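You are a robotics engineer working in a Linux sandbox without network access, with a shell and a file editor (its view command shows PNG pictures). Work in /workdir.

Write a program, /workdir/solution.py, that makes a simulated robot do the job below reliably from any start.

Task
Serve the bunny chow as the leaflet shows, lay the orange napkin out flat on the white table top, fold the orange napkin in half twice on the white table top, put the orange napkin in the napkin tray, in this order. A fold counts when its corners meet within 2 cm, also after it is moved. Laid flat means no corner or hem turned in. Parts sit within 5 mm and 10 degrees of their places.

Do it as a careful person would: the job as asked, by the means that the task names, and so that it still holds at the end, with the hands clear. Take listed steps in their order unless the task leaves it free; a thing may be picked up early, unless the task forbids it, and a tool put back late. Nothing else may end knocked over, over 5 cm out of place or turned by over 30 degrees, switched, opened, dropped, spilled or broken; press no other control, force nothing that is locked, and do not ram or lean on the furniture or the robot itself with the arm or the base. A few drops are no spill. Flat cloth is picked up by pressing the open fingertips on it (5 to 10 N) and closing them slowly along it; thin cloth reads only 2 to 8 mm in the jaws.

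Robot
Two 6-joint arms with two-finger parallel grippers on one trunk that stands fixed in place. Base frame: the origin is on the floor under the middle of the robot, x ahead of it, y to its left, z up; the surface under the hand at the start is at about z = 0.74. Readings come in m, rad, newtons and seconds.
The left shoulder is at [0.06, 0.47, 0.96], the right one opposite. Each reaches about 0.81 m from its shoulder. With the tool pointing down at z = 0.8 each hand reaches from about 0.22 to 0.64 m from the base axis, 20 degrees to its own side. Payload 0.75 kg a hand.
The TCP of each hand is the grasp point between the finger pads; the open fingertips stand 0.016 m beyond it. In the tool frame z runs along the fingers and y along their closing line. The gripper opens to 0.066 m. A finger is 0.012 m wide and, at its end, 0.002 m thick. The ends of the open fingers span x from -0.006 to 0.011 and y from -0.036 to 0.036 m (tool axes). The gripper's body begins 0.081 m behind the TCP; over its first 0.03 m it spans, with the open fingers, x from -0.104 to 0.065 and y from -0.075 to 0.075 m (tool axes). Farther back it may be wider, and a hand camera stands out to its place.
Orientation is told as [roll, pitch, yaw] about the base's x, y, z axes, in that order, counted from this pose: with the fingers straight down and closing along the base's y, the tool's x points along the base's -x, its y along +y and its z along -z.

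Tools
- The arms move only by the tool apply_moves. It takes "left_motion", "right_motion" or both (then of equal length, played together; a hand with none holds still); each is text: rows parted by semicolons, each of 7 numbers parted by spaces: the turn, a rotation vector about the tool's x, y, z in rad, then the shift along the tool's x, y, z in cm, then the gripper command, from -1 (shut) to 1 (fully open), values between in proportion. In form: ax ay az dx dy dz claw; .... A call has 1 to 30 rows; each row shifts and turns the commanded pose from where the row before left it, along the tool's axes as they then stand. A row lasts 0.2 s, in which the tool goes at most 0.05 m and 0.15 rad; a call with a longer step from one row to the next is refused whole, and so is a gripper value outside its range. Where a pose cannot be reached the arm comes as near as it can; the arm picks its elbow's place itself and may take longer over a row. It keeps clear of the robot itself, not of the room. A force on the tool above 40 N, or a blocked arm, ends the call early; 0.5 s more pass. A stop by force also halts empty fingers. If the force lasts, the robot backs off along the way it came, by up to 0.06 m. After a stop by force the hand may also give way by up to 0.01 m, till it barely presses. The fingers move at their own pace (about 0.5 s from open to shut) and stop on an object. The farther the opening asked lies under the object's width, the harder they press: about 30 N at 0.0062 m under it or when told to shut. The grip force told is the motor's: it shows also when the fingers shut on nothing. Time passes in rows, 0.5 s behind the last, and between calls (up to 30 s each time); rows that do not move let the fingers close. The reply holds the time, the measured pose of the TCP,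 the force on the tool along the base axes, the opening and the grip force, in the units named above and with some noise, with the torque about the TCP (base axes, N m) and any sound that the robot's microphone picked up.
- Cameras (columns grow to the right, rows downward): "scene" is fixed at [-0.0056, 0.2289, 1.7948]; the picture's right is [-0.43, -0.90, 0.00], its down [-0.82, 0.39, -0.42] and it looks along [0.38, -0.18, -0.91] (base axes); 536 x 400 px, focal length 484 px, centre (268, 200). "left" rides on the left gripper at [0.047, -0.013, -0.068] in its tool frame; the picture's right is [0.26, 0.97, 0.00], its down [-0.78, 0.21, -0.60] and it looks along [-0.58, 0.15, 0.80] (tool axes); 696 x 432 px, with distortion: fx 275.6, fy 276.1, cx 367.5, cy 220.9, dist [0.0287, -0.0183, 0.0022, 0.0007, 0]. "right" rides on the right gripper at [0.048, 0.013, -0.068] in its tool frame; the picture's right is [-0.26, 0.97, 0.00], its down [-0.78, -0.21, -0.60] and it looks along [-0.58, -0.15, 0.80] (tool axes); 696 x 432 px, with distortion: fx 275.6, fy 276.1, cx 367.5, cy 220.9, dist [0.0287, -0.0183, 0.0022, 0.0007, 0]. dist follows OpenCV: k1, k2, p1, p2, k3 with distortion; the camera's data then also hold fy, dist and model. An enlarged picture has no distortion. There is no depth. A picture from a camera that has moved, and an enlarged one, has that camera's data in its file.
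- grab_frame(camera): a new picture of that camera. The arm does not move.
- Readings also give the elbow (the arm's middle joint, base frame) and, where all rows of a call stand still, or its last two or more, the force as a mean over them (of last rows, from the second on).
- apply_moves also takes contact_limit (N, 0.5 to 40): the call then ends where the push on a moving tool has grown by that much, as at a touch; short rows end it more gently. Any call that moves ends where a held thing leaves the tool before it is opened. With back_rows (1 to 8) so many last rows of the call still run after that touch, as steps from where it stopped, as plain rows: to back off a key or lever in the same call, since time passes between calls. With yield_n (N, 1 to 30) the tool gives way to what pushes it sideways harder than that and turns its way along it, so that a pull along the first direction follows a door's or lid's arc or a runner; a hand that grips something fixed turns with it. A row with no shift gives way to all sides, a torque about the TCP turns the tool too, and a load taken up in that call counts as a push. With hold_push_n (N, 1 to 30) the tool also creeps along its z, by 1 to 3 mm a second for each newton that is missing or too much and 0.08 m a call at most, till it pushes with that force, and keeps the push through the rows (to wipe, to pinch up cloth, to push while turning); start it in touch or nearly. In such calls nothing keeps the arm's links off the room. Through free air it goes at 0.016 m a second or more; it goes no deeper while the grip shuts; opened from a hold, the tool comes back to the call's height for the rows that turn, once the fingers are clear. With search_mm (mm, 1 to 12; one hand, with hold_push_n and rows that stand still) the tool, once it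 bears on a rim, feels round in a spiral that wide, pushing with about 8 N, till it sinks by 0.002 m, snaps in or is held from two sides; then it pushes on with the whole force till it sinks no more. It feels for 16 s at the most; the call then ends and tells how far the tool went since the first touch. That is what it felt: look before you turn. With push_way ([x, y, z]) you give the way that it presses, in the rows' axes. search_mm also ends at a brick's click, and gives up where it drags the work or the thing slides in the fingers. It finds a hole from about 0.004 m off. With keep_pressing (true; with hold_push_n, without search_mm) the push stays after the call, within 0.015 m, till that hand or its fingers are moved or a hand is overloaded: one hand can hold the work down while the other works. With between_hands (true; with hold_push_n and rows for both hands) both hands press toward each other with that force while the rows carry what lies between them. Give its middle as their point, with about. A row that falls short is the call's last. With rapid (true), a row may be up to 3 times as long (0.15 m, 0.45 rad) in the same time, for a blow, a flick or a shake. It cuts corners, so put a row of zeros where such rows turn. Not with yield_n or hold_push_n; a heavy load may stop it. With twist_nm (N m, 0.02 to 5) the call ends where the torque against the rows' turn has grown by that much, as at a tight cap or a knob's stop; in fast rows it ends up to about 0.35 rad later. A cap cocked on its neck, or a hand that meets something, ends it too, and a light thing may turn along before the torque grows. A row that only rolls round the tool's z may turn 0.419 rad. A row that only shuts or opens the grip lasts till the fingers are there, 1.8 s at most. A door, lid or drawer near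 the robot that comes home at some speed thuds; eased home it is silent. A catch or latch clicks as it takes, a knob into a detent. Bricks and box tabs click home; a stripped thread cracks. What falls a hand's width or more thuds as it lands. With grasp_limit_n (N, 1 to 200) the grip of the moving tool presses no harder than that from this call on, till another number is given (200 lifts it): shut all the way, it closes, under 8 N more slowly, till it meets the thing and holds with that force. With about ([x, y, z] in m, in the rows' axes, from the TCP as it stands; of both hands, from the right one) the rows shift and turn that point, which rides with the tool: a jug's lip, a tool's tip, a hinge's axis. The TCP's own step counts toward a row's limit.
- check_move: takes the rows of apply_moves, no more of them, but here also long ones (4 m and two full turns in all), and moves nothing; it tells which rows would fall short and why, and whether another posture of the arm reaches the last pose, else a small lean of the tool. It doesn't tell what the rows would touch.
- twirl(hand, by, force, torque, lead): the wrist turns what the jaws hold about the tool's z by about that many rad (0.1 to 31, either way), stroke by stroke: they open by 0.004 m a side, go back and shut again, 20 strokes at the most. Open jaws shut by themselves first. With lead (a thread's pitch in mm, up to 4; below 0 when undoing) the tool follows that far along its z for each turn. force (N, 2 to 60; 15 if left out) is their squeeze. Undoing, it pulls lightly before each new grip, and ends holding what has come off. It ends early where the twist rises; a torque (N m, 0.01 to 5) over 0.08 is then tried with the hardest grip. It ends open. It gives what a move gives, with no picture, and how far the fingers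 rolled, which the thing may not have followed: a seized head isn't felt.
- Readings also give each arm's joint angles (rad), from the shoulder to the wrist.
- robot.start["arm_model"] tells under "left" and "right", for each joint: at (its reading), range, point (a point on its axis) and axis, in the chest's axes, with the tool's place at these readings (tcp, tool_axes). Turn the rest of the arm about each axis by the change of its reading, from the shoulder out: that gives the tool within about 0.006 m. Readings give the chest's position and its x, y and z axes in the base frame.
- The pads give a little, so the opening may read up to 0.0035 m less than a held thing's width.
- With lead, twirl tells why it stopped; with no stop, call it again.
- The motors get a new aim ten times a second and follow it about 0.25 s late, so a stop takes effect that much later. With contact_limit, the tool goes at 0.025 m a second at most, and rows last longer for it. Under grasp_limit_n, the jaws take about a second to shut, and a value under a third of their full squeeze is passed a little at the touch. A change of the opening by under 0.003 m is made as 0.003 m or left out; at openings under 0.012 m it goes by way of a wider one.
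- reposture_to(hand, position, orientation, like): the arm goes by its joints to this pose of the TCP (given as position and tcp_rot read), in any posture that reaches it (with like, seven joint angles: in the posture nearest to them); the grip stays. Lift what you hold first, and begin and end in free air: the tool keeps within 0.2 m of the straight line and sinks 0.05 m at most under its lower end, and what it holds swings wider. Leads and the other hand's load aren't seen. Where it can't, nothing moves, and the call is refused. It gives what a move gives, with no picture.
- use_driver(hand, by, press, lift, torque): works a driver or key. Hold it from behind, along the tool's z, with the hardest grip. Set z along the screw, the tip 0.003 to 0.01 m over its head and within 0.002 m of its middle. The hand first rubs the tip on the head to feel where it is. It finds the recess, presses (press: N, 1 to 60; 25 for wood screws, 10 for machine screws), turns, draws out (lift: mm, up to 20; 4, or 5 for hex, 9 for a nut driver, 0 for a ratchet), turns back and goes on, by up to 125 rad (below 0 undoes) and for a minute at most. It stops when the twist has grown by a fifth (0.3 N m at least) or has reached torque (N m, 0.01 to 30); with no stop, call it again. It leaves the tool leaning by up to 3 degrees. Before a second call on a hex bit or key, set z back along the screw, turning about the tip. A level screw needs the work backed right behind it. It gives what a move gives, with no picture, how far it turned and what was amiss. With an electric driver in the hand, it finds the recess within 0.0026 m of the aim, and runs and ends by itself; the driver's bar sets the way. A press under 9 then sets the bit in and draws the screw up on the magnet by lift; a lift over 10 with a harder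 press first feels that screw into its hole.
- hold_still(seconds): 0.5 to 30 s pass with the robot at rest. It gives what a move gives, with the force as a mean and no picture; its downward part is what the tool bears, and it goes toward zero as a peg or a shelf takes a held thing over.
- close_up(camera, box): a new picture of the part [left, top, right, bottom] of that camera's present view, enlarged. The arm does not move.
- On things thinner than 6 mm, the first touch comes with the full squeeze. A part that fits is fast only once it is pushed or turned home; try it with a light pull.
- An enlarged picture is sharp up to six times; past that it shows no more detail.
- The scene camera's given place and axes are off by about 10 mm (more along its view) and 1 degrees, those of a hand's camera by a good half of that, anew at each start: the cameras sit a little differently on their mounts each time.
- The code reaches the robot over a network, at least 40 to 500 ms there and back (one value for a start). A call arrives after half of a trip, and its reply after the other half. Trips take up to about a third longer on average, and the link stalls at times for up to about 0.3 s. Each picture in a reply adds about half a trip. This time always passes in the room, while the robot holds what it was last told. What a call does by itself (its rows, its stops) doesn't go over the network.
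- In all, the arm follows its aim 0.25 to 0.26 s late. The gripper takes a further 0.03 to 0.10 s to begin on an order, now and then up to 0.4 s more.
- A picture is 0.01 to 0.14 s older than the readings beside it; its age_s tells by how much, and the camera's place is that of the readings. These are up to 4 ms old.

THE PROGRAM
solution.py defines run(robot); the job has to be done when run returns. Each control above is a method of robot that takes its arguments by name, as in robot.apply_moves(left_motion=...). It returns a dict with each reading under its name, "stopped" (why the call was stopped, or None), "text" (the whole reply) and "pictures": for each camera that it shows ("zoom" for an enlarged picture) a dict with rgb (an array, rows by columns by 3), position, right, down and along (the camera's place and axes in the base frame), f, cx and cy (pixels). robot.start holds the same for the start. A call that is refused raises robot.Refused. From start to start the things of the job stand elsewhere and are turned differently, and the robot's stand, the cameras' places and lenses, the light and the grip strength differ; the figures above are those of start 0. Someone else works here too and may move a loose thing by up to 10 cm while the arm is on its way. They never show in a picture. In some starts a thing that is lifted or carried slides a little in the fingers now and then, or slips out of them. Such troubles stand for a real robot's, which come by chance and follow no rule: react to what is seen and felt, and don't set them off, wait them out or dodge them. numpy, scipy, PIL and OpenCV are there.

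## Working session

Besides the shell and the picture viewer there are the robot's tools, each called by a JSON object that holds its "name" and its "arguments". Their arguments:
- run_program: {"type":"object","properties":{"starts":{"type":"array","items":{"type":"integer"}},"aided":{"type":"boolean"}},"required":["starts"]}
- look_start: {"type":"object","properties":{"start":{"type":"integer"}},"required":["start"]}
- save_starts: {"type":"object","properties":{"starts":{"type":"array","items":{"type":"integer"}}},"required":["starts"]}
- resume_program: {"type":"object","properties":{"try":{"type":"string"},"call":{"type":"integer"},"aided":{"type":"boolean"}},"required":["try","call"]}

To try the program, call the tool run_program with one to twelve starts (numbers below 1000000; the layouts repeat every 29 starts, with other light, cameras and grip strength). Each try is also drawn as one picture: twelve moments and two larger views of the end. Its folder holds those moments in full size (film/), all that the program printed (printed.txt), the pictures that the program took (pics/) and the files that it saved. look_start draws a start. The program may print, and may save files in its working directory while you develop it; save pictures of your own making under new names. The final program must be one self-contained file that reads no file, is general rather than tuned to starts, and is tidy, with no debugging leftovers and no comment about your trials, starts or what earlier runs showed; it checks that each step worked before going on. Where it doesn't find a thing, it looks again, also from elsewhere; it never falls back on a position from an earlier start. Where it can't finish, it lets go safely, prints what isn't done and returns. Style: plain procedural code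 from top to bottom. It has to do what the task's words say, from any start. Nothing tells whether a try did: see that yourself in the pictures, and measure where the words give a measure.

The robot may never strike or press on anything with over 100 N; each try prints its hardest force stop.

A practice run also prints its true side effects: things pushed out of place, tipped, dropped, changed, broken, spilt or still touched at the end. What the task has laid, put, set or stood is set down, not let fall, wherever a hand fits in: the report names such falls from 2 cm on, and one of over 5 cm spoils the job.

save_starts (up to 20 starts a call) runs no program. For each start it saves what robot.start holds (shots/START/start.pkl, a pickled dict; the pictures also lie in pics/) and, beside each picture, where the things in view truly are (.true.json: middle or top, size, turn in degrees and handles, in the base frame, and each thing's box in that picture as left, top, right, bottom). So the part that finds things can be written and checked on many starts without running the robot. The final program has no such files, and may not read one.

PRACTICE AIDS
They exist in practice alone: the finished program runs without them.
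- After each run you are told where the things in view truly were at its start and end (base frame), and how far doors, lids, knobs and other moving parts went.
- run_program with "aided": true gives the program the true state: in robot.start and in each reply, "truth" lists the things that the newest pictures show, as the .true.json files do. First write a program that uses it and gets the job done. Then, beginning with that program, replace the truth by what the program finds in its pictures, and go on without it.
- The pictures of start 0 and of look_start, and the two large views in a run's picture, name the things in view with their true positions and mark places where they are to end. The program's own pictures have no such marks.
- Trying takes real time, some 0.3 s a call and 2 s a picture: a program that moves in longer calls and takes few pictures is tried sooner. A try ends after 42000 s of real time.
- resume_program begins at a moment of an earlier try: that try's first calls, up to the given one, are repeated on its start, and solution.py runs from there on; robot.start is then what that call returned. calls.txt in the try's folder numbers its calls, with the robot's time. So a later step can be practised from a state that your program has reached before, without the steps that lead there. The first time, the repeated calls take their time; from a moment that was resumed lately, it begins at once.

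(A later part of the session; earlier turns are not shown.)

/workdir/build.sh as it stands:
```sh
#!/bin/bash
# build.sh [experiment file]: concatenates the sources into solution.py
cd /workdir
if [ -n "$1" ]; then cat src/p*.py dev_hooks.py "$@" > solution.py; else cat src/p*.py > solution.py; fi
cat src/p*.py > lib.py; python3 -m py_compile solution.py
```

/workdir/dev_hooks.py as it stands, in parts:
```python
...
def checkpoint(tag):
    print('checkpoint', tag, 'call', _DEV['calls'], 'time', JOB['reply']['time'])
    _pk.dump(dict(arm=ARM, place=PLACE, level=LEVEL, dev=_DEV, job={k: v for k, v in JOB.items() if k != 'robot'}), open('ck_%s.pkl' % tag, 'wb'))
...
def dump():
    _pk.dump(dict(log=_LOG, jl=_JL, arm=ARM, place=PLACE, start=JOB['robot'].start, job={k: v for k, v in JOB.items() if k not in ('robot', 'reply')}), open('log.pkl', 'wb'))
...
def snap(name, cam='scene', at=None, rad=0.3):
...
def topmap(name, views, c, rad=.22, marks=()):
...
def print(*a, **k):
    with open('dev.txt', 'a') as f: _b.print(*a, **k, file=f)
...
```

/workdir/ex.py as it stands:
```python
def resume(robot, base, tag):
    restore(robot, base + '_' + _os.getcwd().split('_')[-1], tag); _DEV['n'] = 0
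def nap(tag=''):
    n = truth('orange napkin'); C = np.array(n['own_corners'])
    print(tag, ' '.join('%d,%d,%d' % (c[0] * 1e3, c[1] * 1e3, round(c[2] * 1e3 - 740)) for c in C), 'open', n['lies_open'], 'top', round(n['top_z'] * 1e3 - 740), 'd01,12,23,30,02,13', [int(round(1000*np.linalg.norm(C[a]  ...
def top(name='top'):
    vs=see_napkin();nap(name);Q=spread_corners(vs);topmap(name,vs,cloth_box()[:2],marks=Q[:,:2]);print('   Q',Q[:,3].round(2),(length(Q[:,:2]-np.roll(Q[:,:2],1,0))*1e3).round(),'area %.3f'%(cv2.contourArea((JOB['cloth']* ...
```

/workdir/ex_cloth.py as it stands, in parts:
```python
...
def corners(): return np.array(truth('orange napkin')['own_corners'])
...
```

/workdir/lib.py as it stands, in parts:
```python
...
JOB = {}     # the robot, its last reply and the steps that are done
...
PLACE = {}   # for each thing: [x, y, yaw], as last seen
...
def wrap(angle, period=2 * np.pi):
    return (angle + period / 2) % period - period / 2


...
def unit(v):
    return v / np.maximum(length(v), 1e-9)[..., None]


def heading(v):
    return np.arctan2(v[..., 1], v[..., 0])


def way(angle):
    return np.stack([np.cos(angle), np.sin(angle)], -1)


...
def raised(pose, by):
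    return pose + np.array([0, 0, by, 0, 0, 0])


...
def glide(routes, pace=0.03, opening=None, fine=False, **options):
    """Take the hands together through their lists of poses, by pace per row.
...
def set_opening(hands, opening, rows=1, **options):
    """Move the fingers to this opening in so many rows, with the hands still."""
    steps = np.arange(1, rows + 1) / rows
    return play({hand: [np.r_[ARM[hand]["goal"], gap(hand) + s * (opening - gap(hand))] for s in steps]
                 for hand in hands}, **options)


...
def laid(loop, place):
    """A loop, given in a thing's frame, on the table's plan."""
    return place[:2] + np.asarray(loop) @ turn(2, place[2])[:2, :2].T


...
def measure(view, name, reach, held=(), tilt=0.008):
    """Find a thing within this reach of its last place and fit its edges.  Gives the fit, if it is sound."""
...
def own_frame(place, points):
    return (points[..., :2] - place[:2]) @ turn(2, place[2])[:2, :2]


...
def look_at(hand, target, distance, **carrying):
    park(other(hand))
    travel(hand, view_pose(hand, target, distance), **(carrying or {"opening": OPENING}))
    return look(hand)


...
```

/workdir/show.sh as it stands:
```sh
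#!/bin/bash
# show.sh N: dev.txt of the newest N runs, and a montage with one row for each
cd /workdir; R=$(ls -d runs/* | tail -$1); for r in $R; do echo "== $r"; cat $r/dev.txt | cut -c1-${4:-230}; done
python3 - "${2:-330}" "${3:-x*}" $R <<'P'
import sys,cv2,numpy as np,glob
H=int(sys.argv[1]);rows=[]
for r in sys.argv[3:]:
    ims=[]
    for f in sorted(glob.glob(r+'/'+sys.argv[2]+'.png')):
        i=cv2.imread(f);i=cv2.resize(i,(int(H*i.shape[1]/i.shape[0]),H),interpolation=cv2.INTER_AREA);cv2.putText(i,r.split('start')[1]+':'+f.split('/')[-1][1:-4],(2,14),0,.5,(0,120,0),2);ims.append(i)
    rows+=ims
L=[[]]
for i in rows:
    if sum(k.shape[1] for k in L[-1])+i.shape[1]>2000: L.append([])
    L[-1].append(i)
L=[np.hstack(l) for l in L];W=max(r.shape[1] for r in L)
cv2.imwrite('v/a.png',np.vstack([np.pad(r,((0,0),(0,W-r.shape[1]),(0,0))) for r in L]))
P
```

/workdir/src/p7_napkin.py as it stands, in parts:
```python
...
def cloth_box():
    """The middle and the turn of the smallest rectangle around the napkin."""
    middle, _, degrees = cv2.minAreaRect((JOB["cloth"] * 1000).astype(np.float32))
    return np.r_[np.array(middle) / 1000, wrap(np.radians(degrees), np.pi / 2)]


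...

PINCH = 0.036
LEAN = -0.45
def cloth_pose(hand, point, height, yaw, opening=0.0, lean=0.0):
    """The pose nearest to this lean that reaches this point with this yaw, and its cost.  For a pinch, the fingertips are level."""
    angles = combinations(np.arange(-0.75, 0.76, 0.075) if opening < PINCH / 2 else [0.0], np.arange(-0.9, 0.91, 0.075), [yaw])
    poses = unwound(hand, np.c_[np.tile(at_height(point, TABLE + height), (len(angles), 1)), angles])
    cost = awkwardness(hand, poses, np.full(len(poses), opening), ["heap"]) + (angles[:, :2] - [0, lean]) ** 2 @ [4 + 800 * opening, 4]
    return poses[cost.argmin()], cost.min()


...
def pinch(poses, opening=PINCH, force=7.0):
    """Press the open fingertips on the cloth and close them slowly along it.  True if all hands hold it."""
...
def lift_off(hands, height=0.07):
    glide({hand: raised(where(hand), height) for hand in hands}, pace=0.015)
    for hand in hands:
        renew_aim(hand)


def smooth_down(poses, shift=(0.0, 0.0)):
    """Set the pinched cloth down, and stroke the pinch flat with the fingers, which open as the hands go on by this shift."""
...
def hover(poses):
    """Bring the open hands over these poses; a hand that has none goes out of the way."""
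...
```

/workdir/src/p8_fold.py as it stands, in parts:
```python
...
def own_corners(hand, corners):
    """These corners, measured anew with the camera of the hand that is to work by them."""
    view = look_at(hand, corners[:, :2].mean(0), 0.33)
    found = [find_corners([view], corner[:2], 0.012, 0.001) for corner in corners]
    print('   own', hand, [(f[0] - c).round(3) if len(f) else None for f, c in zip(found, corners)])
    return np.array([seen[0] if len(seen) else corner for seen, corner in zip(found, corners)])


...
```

View /workdir/v/a.png

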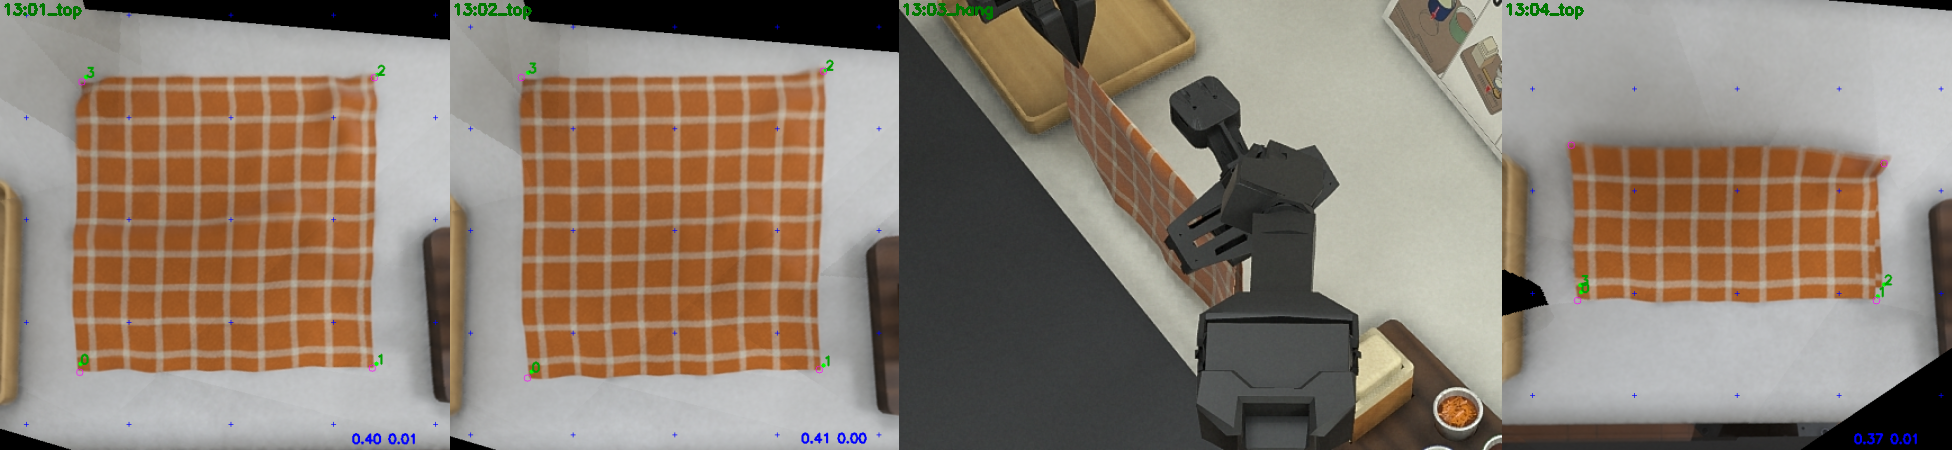

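```bash
cd /workdir && cat >> src/p8_fold.py <<'E'


def second_fold(corners):
    """Pinch both layers across the strip's middle, lift until the halves hang side by side, and lay them down towards the tray."""
    hand, hem = "left", own_corners("left", corners[1:3])[:, :2]
    along = unit(hem[0] - hem[1])
    yaw = heading(along) - np.pi / 2
    pose, cost = cloth_pose(hand, hem.mean(0) + 0.05 * way(yaw), 0.0, yaw, WIDE_PINCH)
    print('   fold2', pose, cost)
    hover({hand: pose})
    if not pinch({hand: pose}, WIDE_PINCH, 13.0):
        smooth_down({hand: pose})
        return False
    nap('pinched')

    def over(ahead, height):
        return cloth_pose(hand, pose[:2] + ahead * along, height, yaw)[0]

    glide({hand: [over(0.0, 0.06), over(0.0, 0.17), over(-0.05, 0.16)]}, pace=0.015); nap('hang'); snap('hang', at=[*pose[:2], .8], rad=.18)
    glide({hand: [over(0.145 * np.sin(f) - 0.05, 0.01 + 0.12 * np.cos(f)) for f in np.linspace(0, np.pi / 2, 6)]}, pace=0.015); nap('down')
    set_opening([hand], 0.024, 2)
    glide({hand: over(0.11, 0.012)}, pace=0.012)
    lift_off([hand])
    return True


def carry_to_tray():
    """Take the folded napkin by its last fold, draw it over the tray's rim and lay it down inside."""
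    hand = "left"
    measure(look_at(hand, PLACE["tray"], 0.3), "tray", 0.14)
    box = cloth_box()
    reach = own_frame(box, JOB["cloth"])
    edge = np.median(reach[(np.abs(reach[:, 0]) < 0.02) & (reach[:, 1] > 0), 1])
    pose, cost = cloth_pose(hand, laid([0.0, edge - 0.012], box), 0.0, box[2], 0.05)
    print('   carry', pose, cost, PLACE['tray'])
    hover({hand: pose})
    if not pinch({hand: pose}, 0.05, 8.0):
        smooth_down({hand: pose})
        return False
    nap('pinched')
    tray = np.r_[PLACE["tray"][:2], wrap(PLACE["tray"][2], np.pi / 2)]

    def over(ahead, height):
        return cloth_pose(hand, laid([0.0, ahead], tray), height, tray[2])[0]

    glide({hand: [raised(pose, 0.05), over(-0.1, 0.07)]}, pace=0.015); nap('rim'); snap('rim', at=[*tray[:2], .76], rad=.22)
    glide({hand: [over(0.03, 0.05), over(0.055, 0.018)]}, pace=0.015); nap('in')
    set_opening([hand], 0.024, 2)
    lift_off([hand])
    return True
E
sed -i 's/^PINCH = 0.036/PINCH, WIDE_PINCH = 0.036, 0.064/' src/p7_napkin.py
cat > e15.py <<'E'
def run(robot):
    resume(robot,'059','f1')
    try:
        vs,Q=top()
        second_fold(Q);nap();vs,Q=top();checkpoint('f2')
        carry_to_tray();nap();topmap('tray',[look_at('left',PLACE['tray'],.3)],PLACE['tray'],.15)
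    finally: dump()
E
./build.sh ex.py e15.py
```

```text
(no output)
```

{"name": "resume_program", "arguments": {"try": "059_start13", "call": 373, "aided": true}}

```text
start 13: the program ran to its end; ended at 676 s after 52 calls; force stops 0; side effects: none; picture: runs/060_start13/film.png
truly, at the start (base frame, m): serving board middle [0.319, -0.219, 0.748], turned -88.0 degrees; curry-filled loaf middle [0.512, -0.316, 0.77], turned -111.0 degrees; bread plug middle [0.318, -0.527, 0.752], turned -5.0 degrees; sambal spoon middle [0.523, -0.102, 0.746], turned -70.0 degrees; carrot sambal dish middle [0.562, -0.445, 0.756], turned 80.0 degrees; chutney dish middle [0.366, -0.397, 0.756], turned -163.0 degrees; raita dish middle [0.291, -0.387, 0.756], turned 123.0 degrees; orange napkin middle [0.392, 0.056, 0.756], its own corners [[0.351, 0.074, 0.74], [0.337, 0.007, 0.755], [0.47, -0.067, 0.741], [0.454, 0.163, 0.743]], 35% lying open; white table top top [0.506, -0.01, 0.74], turned -90.0 degrees; tray top [0.331, 0.303, 0.745], turned -92.0 degrees; napkin tray middle [0.331, 0.303, 0.754], turned -92.0 degrees; leaflet middle [0.692, -0.094, 0.873], turned -95.0 degrees
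truly, at the end (base frame, m): serving board middle [0.314, -0.307, 0.748], turned -86.0 degrees; curry-filled loaf middle [0.31, -0.245, 0.779], turned 94.0 degrees; bread plug middle [0.312, -0.246, 0.812], turned 94.0 degrees; sambal spoon middle [0.262, -0.349, 0.755], turned -86.0 degrees; carrot sambal dish middle [0.365, -0.315, 0.765], turned -6.0 degrees; chutney dish middle [0.369, -0.379, 0.765], turned 113.0 degrees; raita dish middle [0.313, -0.352, 0.765], turned 39.0 degrees; orange napkin middle [0.324, 0.307, 0.749], its own corners [[0.27, 0.248, 0.746], [0.254, 0.223, 0.747], [0.253, 0.215, 0.746], [0.279, 0.247, 0.746]], 29% lying open; white table top top [0.506, -0.01, 0.74], turned -90.0 degrees; tray top [0.331, 0.303, 0.745], turned -92.0 degrees; napkin tray middle [0.331, 0.303, 0.754], turned -92.0 degrees
```

```bash
cd /workdir && ./show.sh 1 340
```

```text
== runs/060_start13
top 301,152,2 297,-138,1 309,-144,1 308,153,1 open 0.48 top 28 d01,12,23,30,02,13 [290, 13, 297, 7, 296, 291]
   Q [0.69 0.8  0.52 0.48] [306. 154. 292. 140.] area 0.494
   own left [array([0.001, 0.   , 0.   , 0.023]), None]
   fold2 [ 0.3425  0.0096  0.74    0.     -0.     -0.0103] 1.232595164407831e-30
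   touch [(array([-1.3, -0.7,  0.2]), 12.5)] gap [0.0046]
pinched 280,107,2 285,-95,1 290,-113,1 285,110,1 open 0.42 top 32 d01,12,23,30,02,13 [202, 19, 223, 6, 220, 205]
hang 301,-27,35 286,-74,47 273,-52,33 304,-29,35 open 0.1 top 178 d01,12,23,30,02,13 [51, 29, 39, 4, 38, 50]
down 294,16,1 263,19,2 255,12,1 300,10,2 open 0.26 top 37 d01,12,23,30,02,13 [31, 11, 45, 9, 39, 38]
 294,24,1 262,20,2 256,12,1 301,17,3 open 0.29 top 27 d01,12,23,30,02,13 [32, 10, 45, 10, 40, 39]
top 294,24,1 262,20,2 256,12,1 301,17,3 open 0.29 top 27 d01,12,23,30,02,13 [32, 10, 45, 10, 40, 39]
   Q [0.76 0.9  0.98 0.81] [180. 148. 150. 144.] area 0.276
checkpoint f2 call 405 time 640.5
   carry [ 0.3798  0.128   0.74    0.     -0.     -0.3171] 1.232595164407831e-30 [0.3229 0.3064 1.5402]
   touch [(array([0.3, 0.6, 1.1]), 7.4)] gap [0.0074]
pinched 296,41,1 264,34,2 259,27,1 302,35,2 open 0.26 top 26 d01,12,23,30,02,13 [33, 9, 44, 9, 40, 38]
rim 272,116,1 247,96,2 245,87,1 280,113,2 open 0.22 top 84 d01,12,23,30,02,13 [32, 9, 44, 9, 40, 37]
in 270,249,6 254,225,7 253,216,6 279,248,6 open 0.26 top 43 d01,12,23,30,02,13 [29, 9, 41, 9, 37, 34]
 270,248,6 254,223,7 253,215,6 279,247,6 open 0.29 top 30 d01,12,23,30,02,13 [30, 8, 41, 9, 37, 35]
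```

View /workdir/v/a.png

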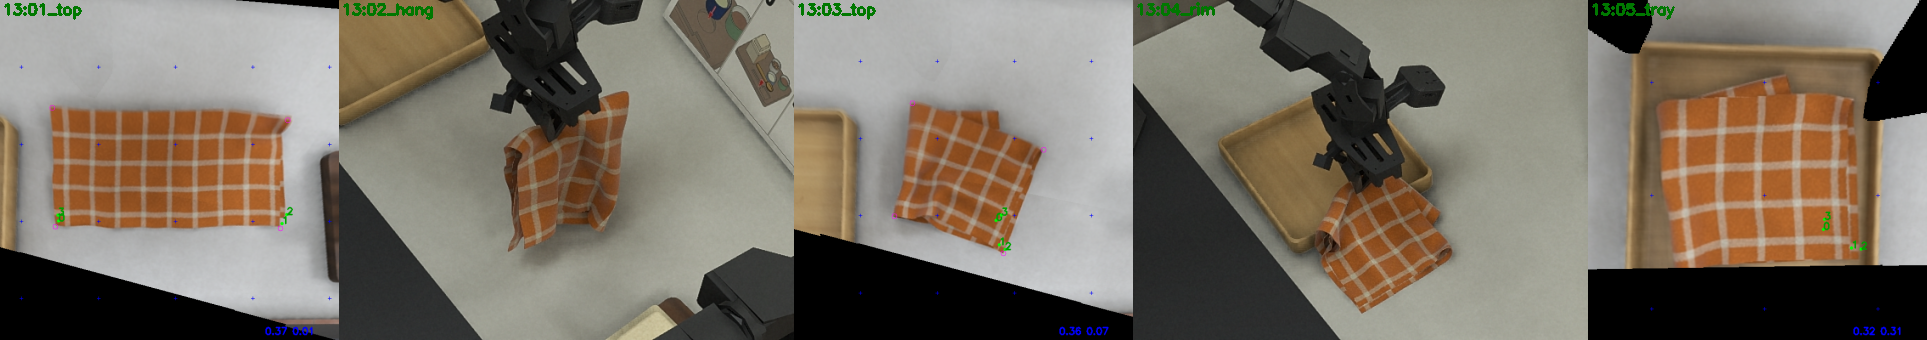

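```bash
cd /workdir; for r in runs/03[2-9]_start22 runs/040_start22; do echo "=== $r"; awk '/^def run\(robot\)/{p=1} p' $r/solution.py | cut -c1-210 | grep -v "^ *try\|finally\|^def run" | head -16; cat $r/printed.txt | grep -a "open" | sed 's/\[\[.*\]\]//' | tail -2 | cut -c1-150; done
```

```text
=== runs/032_start22
    restore(robot,'031_start22','f1')
        m=np.array([.383,-.025,.75]);h='left'
        for o,F,rows,x in((.06,8,12,.36),):
            P={h:pitched(h,[x,-.027],0)};glide({h:raised(P[h],.14)});pinch(P,o,F,rows);nap();snap('p',h)
            def go(s,z,r=0): glide({h:make_pose(h,P[h][:3]+[0,s,z],turn(0,-r)@attitude(P[h]))},pace=.015)
            go(0,.05);snap('s',at=m,rad=.2);nap();go(0,.1);print(gap(h));snap('s',at=m,rad=.2);nap();go(0,.2);snap('s',at=m,rad=.2);nap();print(gap(h))
=== runs/033_start22
    restore(robot,'031_start22','f1')
        m=np.array([.383,-.025,.75]);h='left'
        for o,F,rows,dx,pit,sq in((.036,7,6,.02,0,2),(.04,7,6,.015,-.7,1),(.024,7,4,.02,0,1),(.05,10,10,.012,-.7,2)):
            C=corners();c=C.mean(0)
            P={h:np.array([c[0]-.003+dx,c[1],TABLE,0,pit,0])};glide({h:raised(P[h],.1)});print('TEST',o,F,dx,pit,reachable(h,P[h]));pinch(P,o,F,rows)
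            for k in range(sq):
                set_opening([h],.013);set_opening([h],0);shut([h]);print('  again',gap(h))
            snap('p',h);C1=corners()
            glide({h:raised(P[h],.07)},pace=.015);print('  lifted gap',gap(h),'dy',((corners()-C1)[:,1]*1e3).round());snap('s',at=m,rad=.2)
            lay_go(P,o)
            C2=corners()
            for k,s in((0,1),(3,-1)):
                if s==1: p=(C2[0]+C2[1])[:2]/2+[.03,-.03]; slide(h,pitched(h,p,-.78),[0,.3-.02-(C2[0,1]-C2[3,1])+.01],2,0)
            nap()
=== runs/034_start22
    restore(robot,'031_start22','f1')
        m=np.array([.383,-.025,.75]);h='left';o=.05
        P={h:np.array([.343,-.027,TABLE,0,0,0])};glide({h:[raised(P[h],.1),raised(P[h],.06)]},opening=o)
        descend(P);press(P,8);zoom(h)
        for w in(.04,.03,.02,.013):
            set_opening([h],w,4);zoom(h,'w%d'%(w*1e3));print(gap(h),corners()[:,1])
        set_opening([h],0,1,grasp_limit_n=5);zoom(h,'soft');print(gap(h),JOB['reply'][h+'_grasp_force'],corners()[:,1])
        set_opening([h],0,2,grasp_limit_n=200);shut([h]);zoom(h,'hard');print(gap(h),JOB['reply'][h+'_grasp_force'],corners()[:,1])
        for z in(.02,.04,.07):
            glide({h:raised(P[h],z)},pace=.01);zoom(h,'up');print(gap(h),corners()[:,1])
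        snap('p',h);snap('s',at=m,rad=.15)
=== runs/035_start22
    restore(robot,'031_start22','f1')
        m=np.array([.383,-.025,.75])
        for h,xy,yaw,o in(('left',[.365,.114-.012],0,.044),('right',np.array([.334,-.172])+way(.78)*.012,-.78,.05),('left',[.323+.012,-.03],-np.pi/2,.044)):
            glide({other(h):rest_pose(other(h))})
            P={h:pitched(h,xy,yaw)};glide({h:[raised(P[h],.1),raised(P[h],.06)]},opening=o)
            descend(P);press(P,8);zoom(h);print('TEST',h,((where(h)-P[h])*1e3).round(1))
            set_opening([h],.013,8);zoom(h)
            set_opening([h],0,2);shut([h]);print(gap(h),corners().tolist());zoom(h)
            glide({h:raised(P[h],.08)},pace=.01);print(gap(h),corners().tolist());snap('p',h)
            lay_go(P,o,2)
        over(m)
=== runs/036_start22
    restore(robot,'031_start22','f1')
        m=np.array([.383,.02,.75]);h='left'
        P=pitched(h,[.398,.119-.014],0);edge(h,P);zoom(h)
        def go(x,y,z,r=0):
            p=make_pose(h,[x,y,TABLE+z],turn(0,r)@DOWN)
            while not reachable(h,p): p=make_pose(h,p[:3],turn(0,-.03)@attitude(p))
            glide({h:p},pace=.015)
        go(.398,.11,.02);go(.35,.2,.02);C=nap();snap('p',h)
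        y1=(C[2,1]+C[3,1])/2-.004;x1=(C[2,0]+C[3,0])/2+.068;y0=.2
        for f in(.5,1,1.5,2,2.4,2.8):
            s=(1-np.cos(f))/2;go(.35+s*(x1-.35),y0+s*(y1+.025-y0),.01+.11*np.sin(f));nap()
            if f in(1.5,2.4): snap('s',at=m,rad=.2)
        go(x1,y1+.025,.012);nap();snap('s',at=m,rad=.2);snap('p',h);checkpoint('pre')
        set_opening([h],.03);go(x1,y1+.0,.03);go(x1,y1,.1)
        nap();Q=quad(over(m),m);checkpoint('f2')
=== runs/037_start22
    restore(robot,'036_start22','pre')
        m=np.array([.383,.02,.75]);h='left'
        def go(x,y,z,r=0,**o):
            p=make_pose(h,[x,y,TABLE+z],turn(0,r)@DOWN)
            while not reachable(h,p): p=make_pose(h,p[:3],turn(0,-.03)@attitude(p))
            glide({h:p},pace=.015,**o)
        g=ARM[h]['goal'].copy();print(g,where(h))
        x1,y1=g[0]-.008,g[1]+.02
        go(x1,y1,.012);nap()
        set_opening([h],.03,2);snap('o',h);go(x1,y1,.03);snap('o',h);go(x1,y1,.1);nap()
        Q=quad(over(m),m);checkpoint('f2')
        i=np.argmax((Q+np.roll(Q,-1,0))[:,1]);a,b=Q[i],Q[(i+1)%4];mid=(a+b)/2;n=way(heading(b-a)-np.pi/2);print(mid,n)
        P=pitched(h,mid-.012*n,heading(n)-np.pi/2);edge(h,P,o=.05);zoom(h);nap()
        glide({h:raised(P,.05)},pace=.015);snap('s',at=m,rad=.2);nap()
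        glide({h:raised(P,.11)},pace=.015);snap('s',at=m,rad=.2);nap()
        glide({h:raised(P,.19)},pace=.015);snap('s',at=m,rad=.2);nap();checkpoint('up')
=== runs/038_start22
    restore(robot,'031_start22','f1')
        m=np.array([.383,.02,.75]);h='left'
        P=pitched(h,[.398,.119-.008],0);edge(h,P,o=.036);zoom(h)
        def go(x,y,z,r=0,**o):
            p=make_pose(h,[x,y,TABLE+z],turn(0,r)@DOWN)
            while not reachable(h,p): p=make_pose(h,p[:3],turn(0,-.03)@attitude(p))
            glide({h:p},pace=.015,**o)
        go(.398,.115,.02);go(.35,.2,.02);C=nap();snap('p',h)
        y1=(C[2,1]+C[3,1])/2+.034;x1=(C[2,0]+C[3,0])/2+.062;y0=.2
        for f in(.5,1,1.5,2,2.4,2.8):
            s=(1-np.cos(f))/2;go(.35+s*(x1-.35),y0+s*(y1-y0),.01+.11*np.sin(f))
        go(x1,y1,.012);nap();snap('s',at=m,rad=.15);snap('p',h);checkpoint('pre')
        set_opening([h],.024);snap('o',h);go(x1,y1-.015,.012);snap('o',h);nap();go(x1,y1-.035,.016);snap('o',h);nap();go(x1,y1-.035,.1)
        nap();Q=quad(over(m),m);checkpoint('f2')
        i=np.argmax((Q+np.roll(Q,-1,0))[:,1]);a,b=Q[i],Q[(i+1)%4];mid=(a+b)/2;n=way(heading(b-a)-np.pi/2);print(mid,n)
        P=pitched(h,mid-.012*n,heading(n)-np.pi/2);edge(h,P,o=.05);zoom(h);nap()
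=== runs/039_start22
    restore(robot,'031_start22','f1')
        m=np.array([.383,.02,.75]);h='left'
        C=nap();Q=quad(over(m),m);c=Q.mean(0);print(c)
        P=pitched(h,c,0);print(P)
        edge(h,P,o=.064,F=13);snap('p',h);nap()
        for z in(.04,.1,.17):
            glide({h:raised(P,z)},pace=.015);snap('s',at=m,rad=.2);nap()
        snap('p',h)
=== runs/040_start22
    restore(robot,'031_start22','f1')
        m=np.array([.383,.02,.75]);h='right'
        glide({'left':rest_pose('left')})
        c=np.array([.378,-.026])
        P=pitched(h,c,0);print(P)
        edge(h,P,o=.064,F=13);snap('p',h);nap()
        for z in(.06,.17):
            glide({h:go(h,*c,z)},pace=.015);snap('s',at=m,rad=.2);nap()
        snap('p',h)
        glide({h:go(h,c[0],c[1]+.05,.16)},pace=.015)
        glide({h:[go(h,c[0],c[1]+.05-.14*np.sin(f),.01+.12*np.cos(f)) for f in np.linspace(0,np.pi/2,6)]},pace=.015);nap();snap('s',at=m,rad=.2)
        set_opening([h],.024,2);glide({h:go(h,c[0],c[1]-.105,.012)});glide({h:go(h,c[0],c[1]-.105,.1)});nap()
        quad(over(m),m)
  open 0.23 top 0.78 d01,12,23,30,02,13 [17, 6, 15, 19, 23, 10]
  open 0.26 top 0.776 d01,12,23,30,02,13 [17, 2, 16, 17, 18, 15]
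```

```bash
cd /workdir && for n in 035 036 037 038 039; do echo "== $n"; cut -c1-200 runs/${n}_start22/printed.txt | grep -av "^quad" | tail -9 | sed 's/0\.//g; s/, /,/g'; done; python3 - <<'P'
import cv2,numpy as np,glob
fs=sorted(glob.glob('runs/036_start22/x*.png'))[2:]+sorted(glob.glob('runs/038_start22/x*.png'))[2:8]+sorted(glob.glob('runs/039_start22/x*.png'))[2:6]
ims=[cv2.resize(cv2.imread(f),(390,300)) for f in fs]
for i,f in zip(ims,fs): cv2.putText(i,f[5:8]+f.split('/')[-1][:-4],(2,14),0,.5,(0,255,0),2)
while len(ims)%5: ims.append(np.zeros_like(ims[0]))
cv2.imwrite('v/a.png',np.vstack([np.hstack(ims[i:i+5]) for i in range(0,len(ims),5)]))
P
```

```text
== 035
TEST left [  1.9  -2.    1.7 -13.5  -8.1   1]
0022 [[344,107,749],[343,102,763],[333,-158,741],[334,-152,741]]
0022 [[333,12,812],[333,11,825],[329,-134,741],[33,-127,741]]
TEST right [-1.2  4.8  3.1  9.8  3.3  5.7]
0 [[327,135,743],[325,102,743],[313,-154,742],[315,-148,741]]
0 [[327,135,743],[325,102,743],[312,-155,741],[314,-149,741]]
TEST left [ 1.  -1.6  1.8  3.4 -7.1 -3]
0019 [[322,132,742],[318,1,742],[307,-159,741],[317,-15,741]]
0018 [[324,136,744],[304,097,741],[278,-106,741],[309,-14,743]]
== 036
 nap [[319,194,825],[302,183,835],[313,-058,741],[313,-052,741]] 39 855 [023 259 006 26 ] {}
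 nap [[331,14,845],[312,13,856],[313,-058,741],[313,-052,741]] 3 882 [024 22  006 219] {}
 nap [[339,083,834],[32,074,848],[313,-058,741],[313,-052,741]] 26 874 [025 17  006 166] {}
 nap [[345,045,806],[331,039,819],[313,-058,741],[313,-052,741]] 24 84 [02  126 006 121] {}
 nap [[343,021,767],[327,011,781],[312,-059,741],[312,-054,741]] 24 801 [023 082 005 085] {}
 nap [[332,002,743],[323,-011,766],[31,-059,744],[311,-054,742]] 24 777 [028 054 005 06 ] {}
checkpoint pre call 267 time 385.8
 nap [[323,-082,753],[318,-084,752],[31,-059,742],[311,-054,741]] 27 761 [005 028 005 033] {}
checkpoint f2 call 275 time 394.8
== 037
 nap [[316,022,745],[318,009,748],[315,-052,742],[316,-047,741]] 21 771 [013 061 005 069] {}
 nap [[309,035,765],[311,024,758],[311,-037,742],[312,-032,741]] 2 8 [013 063 005 071] {}
 nap [[296,017,744],[299,003,741],[293,028,746],[294,036,741]] 14 861 [015 026 009 019] {}
 nap [[292,032,814],[302,03,793],[295,068,813],[306,079,795]] 09 942 [023 044 024 053] {}
checkpoint up call 294 time 413.9
[ 3055  3465 -024 ]
 nap [[238,249,824],[247,245,803],[244,282,825],[264,3,806]] 09 953 [023 043 033 06 ] {}
 nap [[245,293,75],[252,281,746],[238,331,746],[258,331,746]] 23 787 [014 052 02  04 ] {}
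 nap [[245,291,75],[252,281,746],[238,332,746],[258,331,746]] 24 78 [013 053 02  042] {}
== 038
checkpoint f2 call 277 time 396.4
[3573 0745] [-2747  9615]
edge 0094 [  1.6  -3.    2.5 -11.8  -3.3   2.2]
 nap [[331,-055,764],[339,-065,772],[312,-056,742],[326,-062,741]] 23 774 [015 041 015 025] {}
[ 3055  3465 -024 ]
 nap [[242,144,761],[245,13,767],[226,15,742],[238,14,741]] 2 819 [016 037 016 021] {}
 nap [[235,223,765],[233,208,753],[224,232,756],[236,227,744]] 22 822 [019 026 018 021] {}
 nap [[23,292,755],[226,275,754],[218,296,748],[23,282,746]] 25 777 [017 023 019 013] {}
 nap [[23,291,754],[226,274,753],[218,296,748],[23,282,746]] 26 772 [017 024 019 012] {}
== 039
 nap [[33,119,745],[323,106,741],[338,-169,741],[339,-163,741]] 5 755 [015 275 006 282] {}
[ 3981 -026 ]
[ 3981 -026   74         -25        ]
edge 0077 [  2.   -3.7   3.3  -5.9 -15.7  -1.8]
 nap [[318,074,745],[316,064,742],[331,-141,741],[332,-135,741]] 38 788 [011 206 006 21 ] {}
 nap [[305,079,745],[303,068,742],[329,-142,741],[33,-136,741]] 39 792 [012 212 006 216] {}
 nap [[304,044,744],[304,033,742],[323,-109,741],[327,-102,741]] 3 839 [011 143 008 148] {}
 nap [[31,003,777],[317,-004,784],[334,-031,761],[345,-029,745]] 1 908 [012 039 02  057] {}
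```

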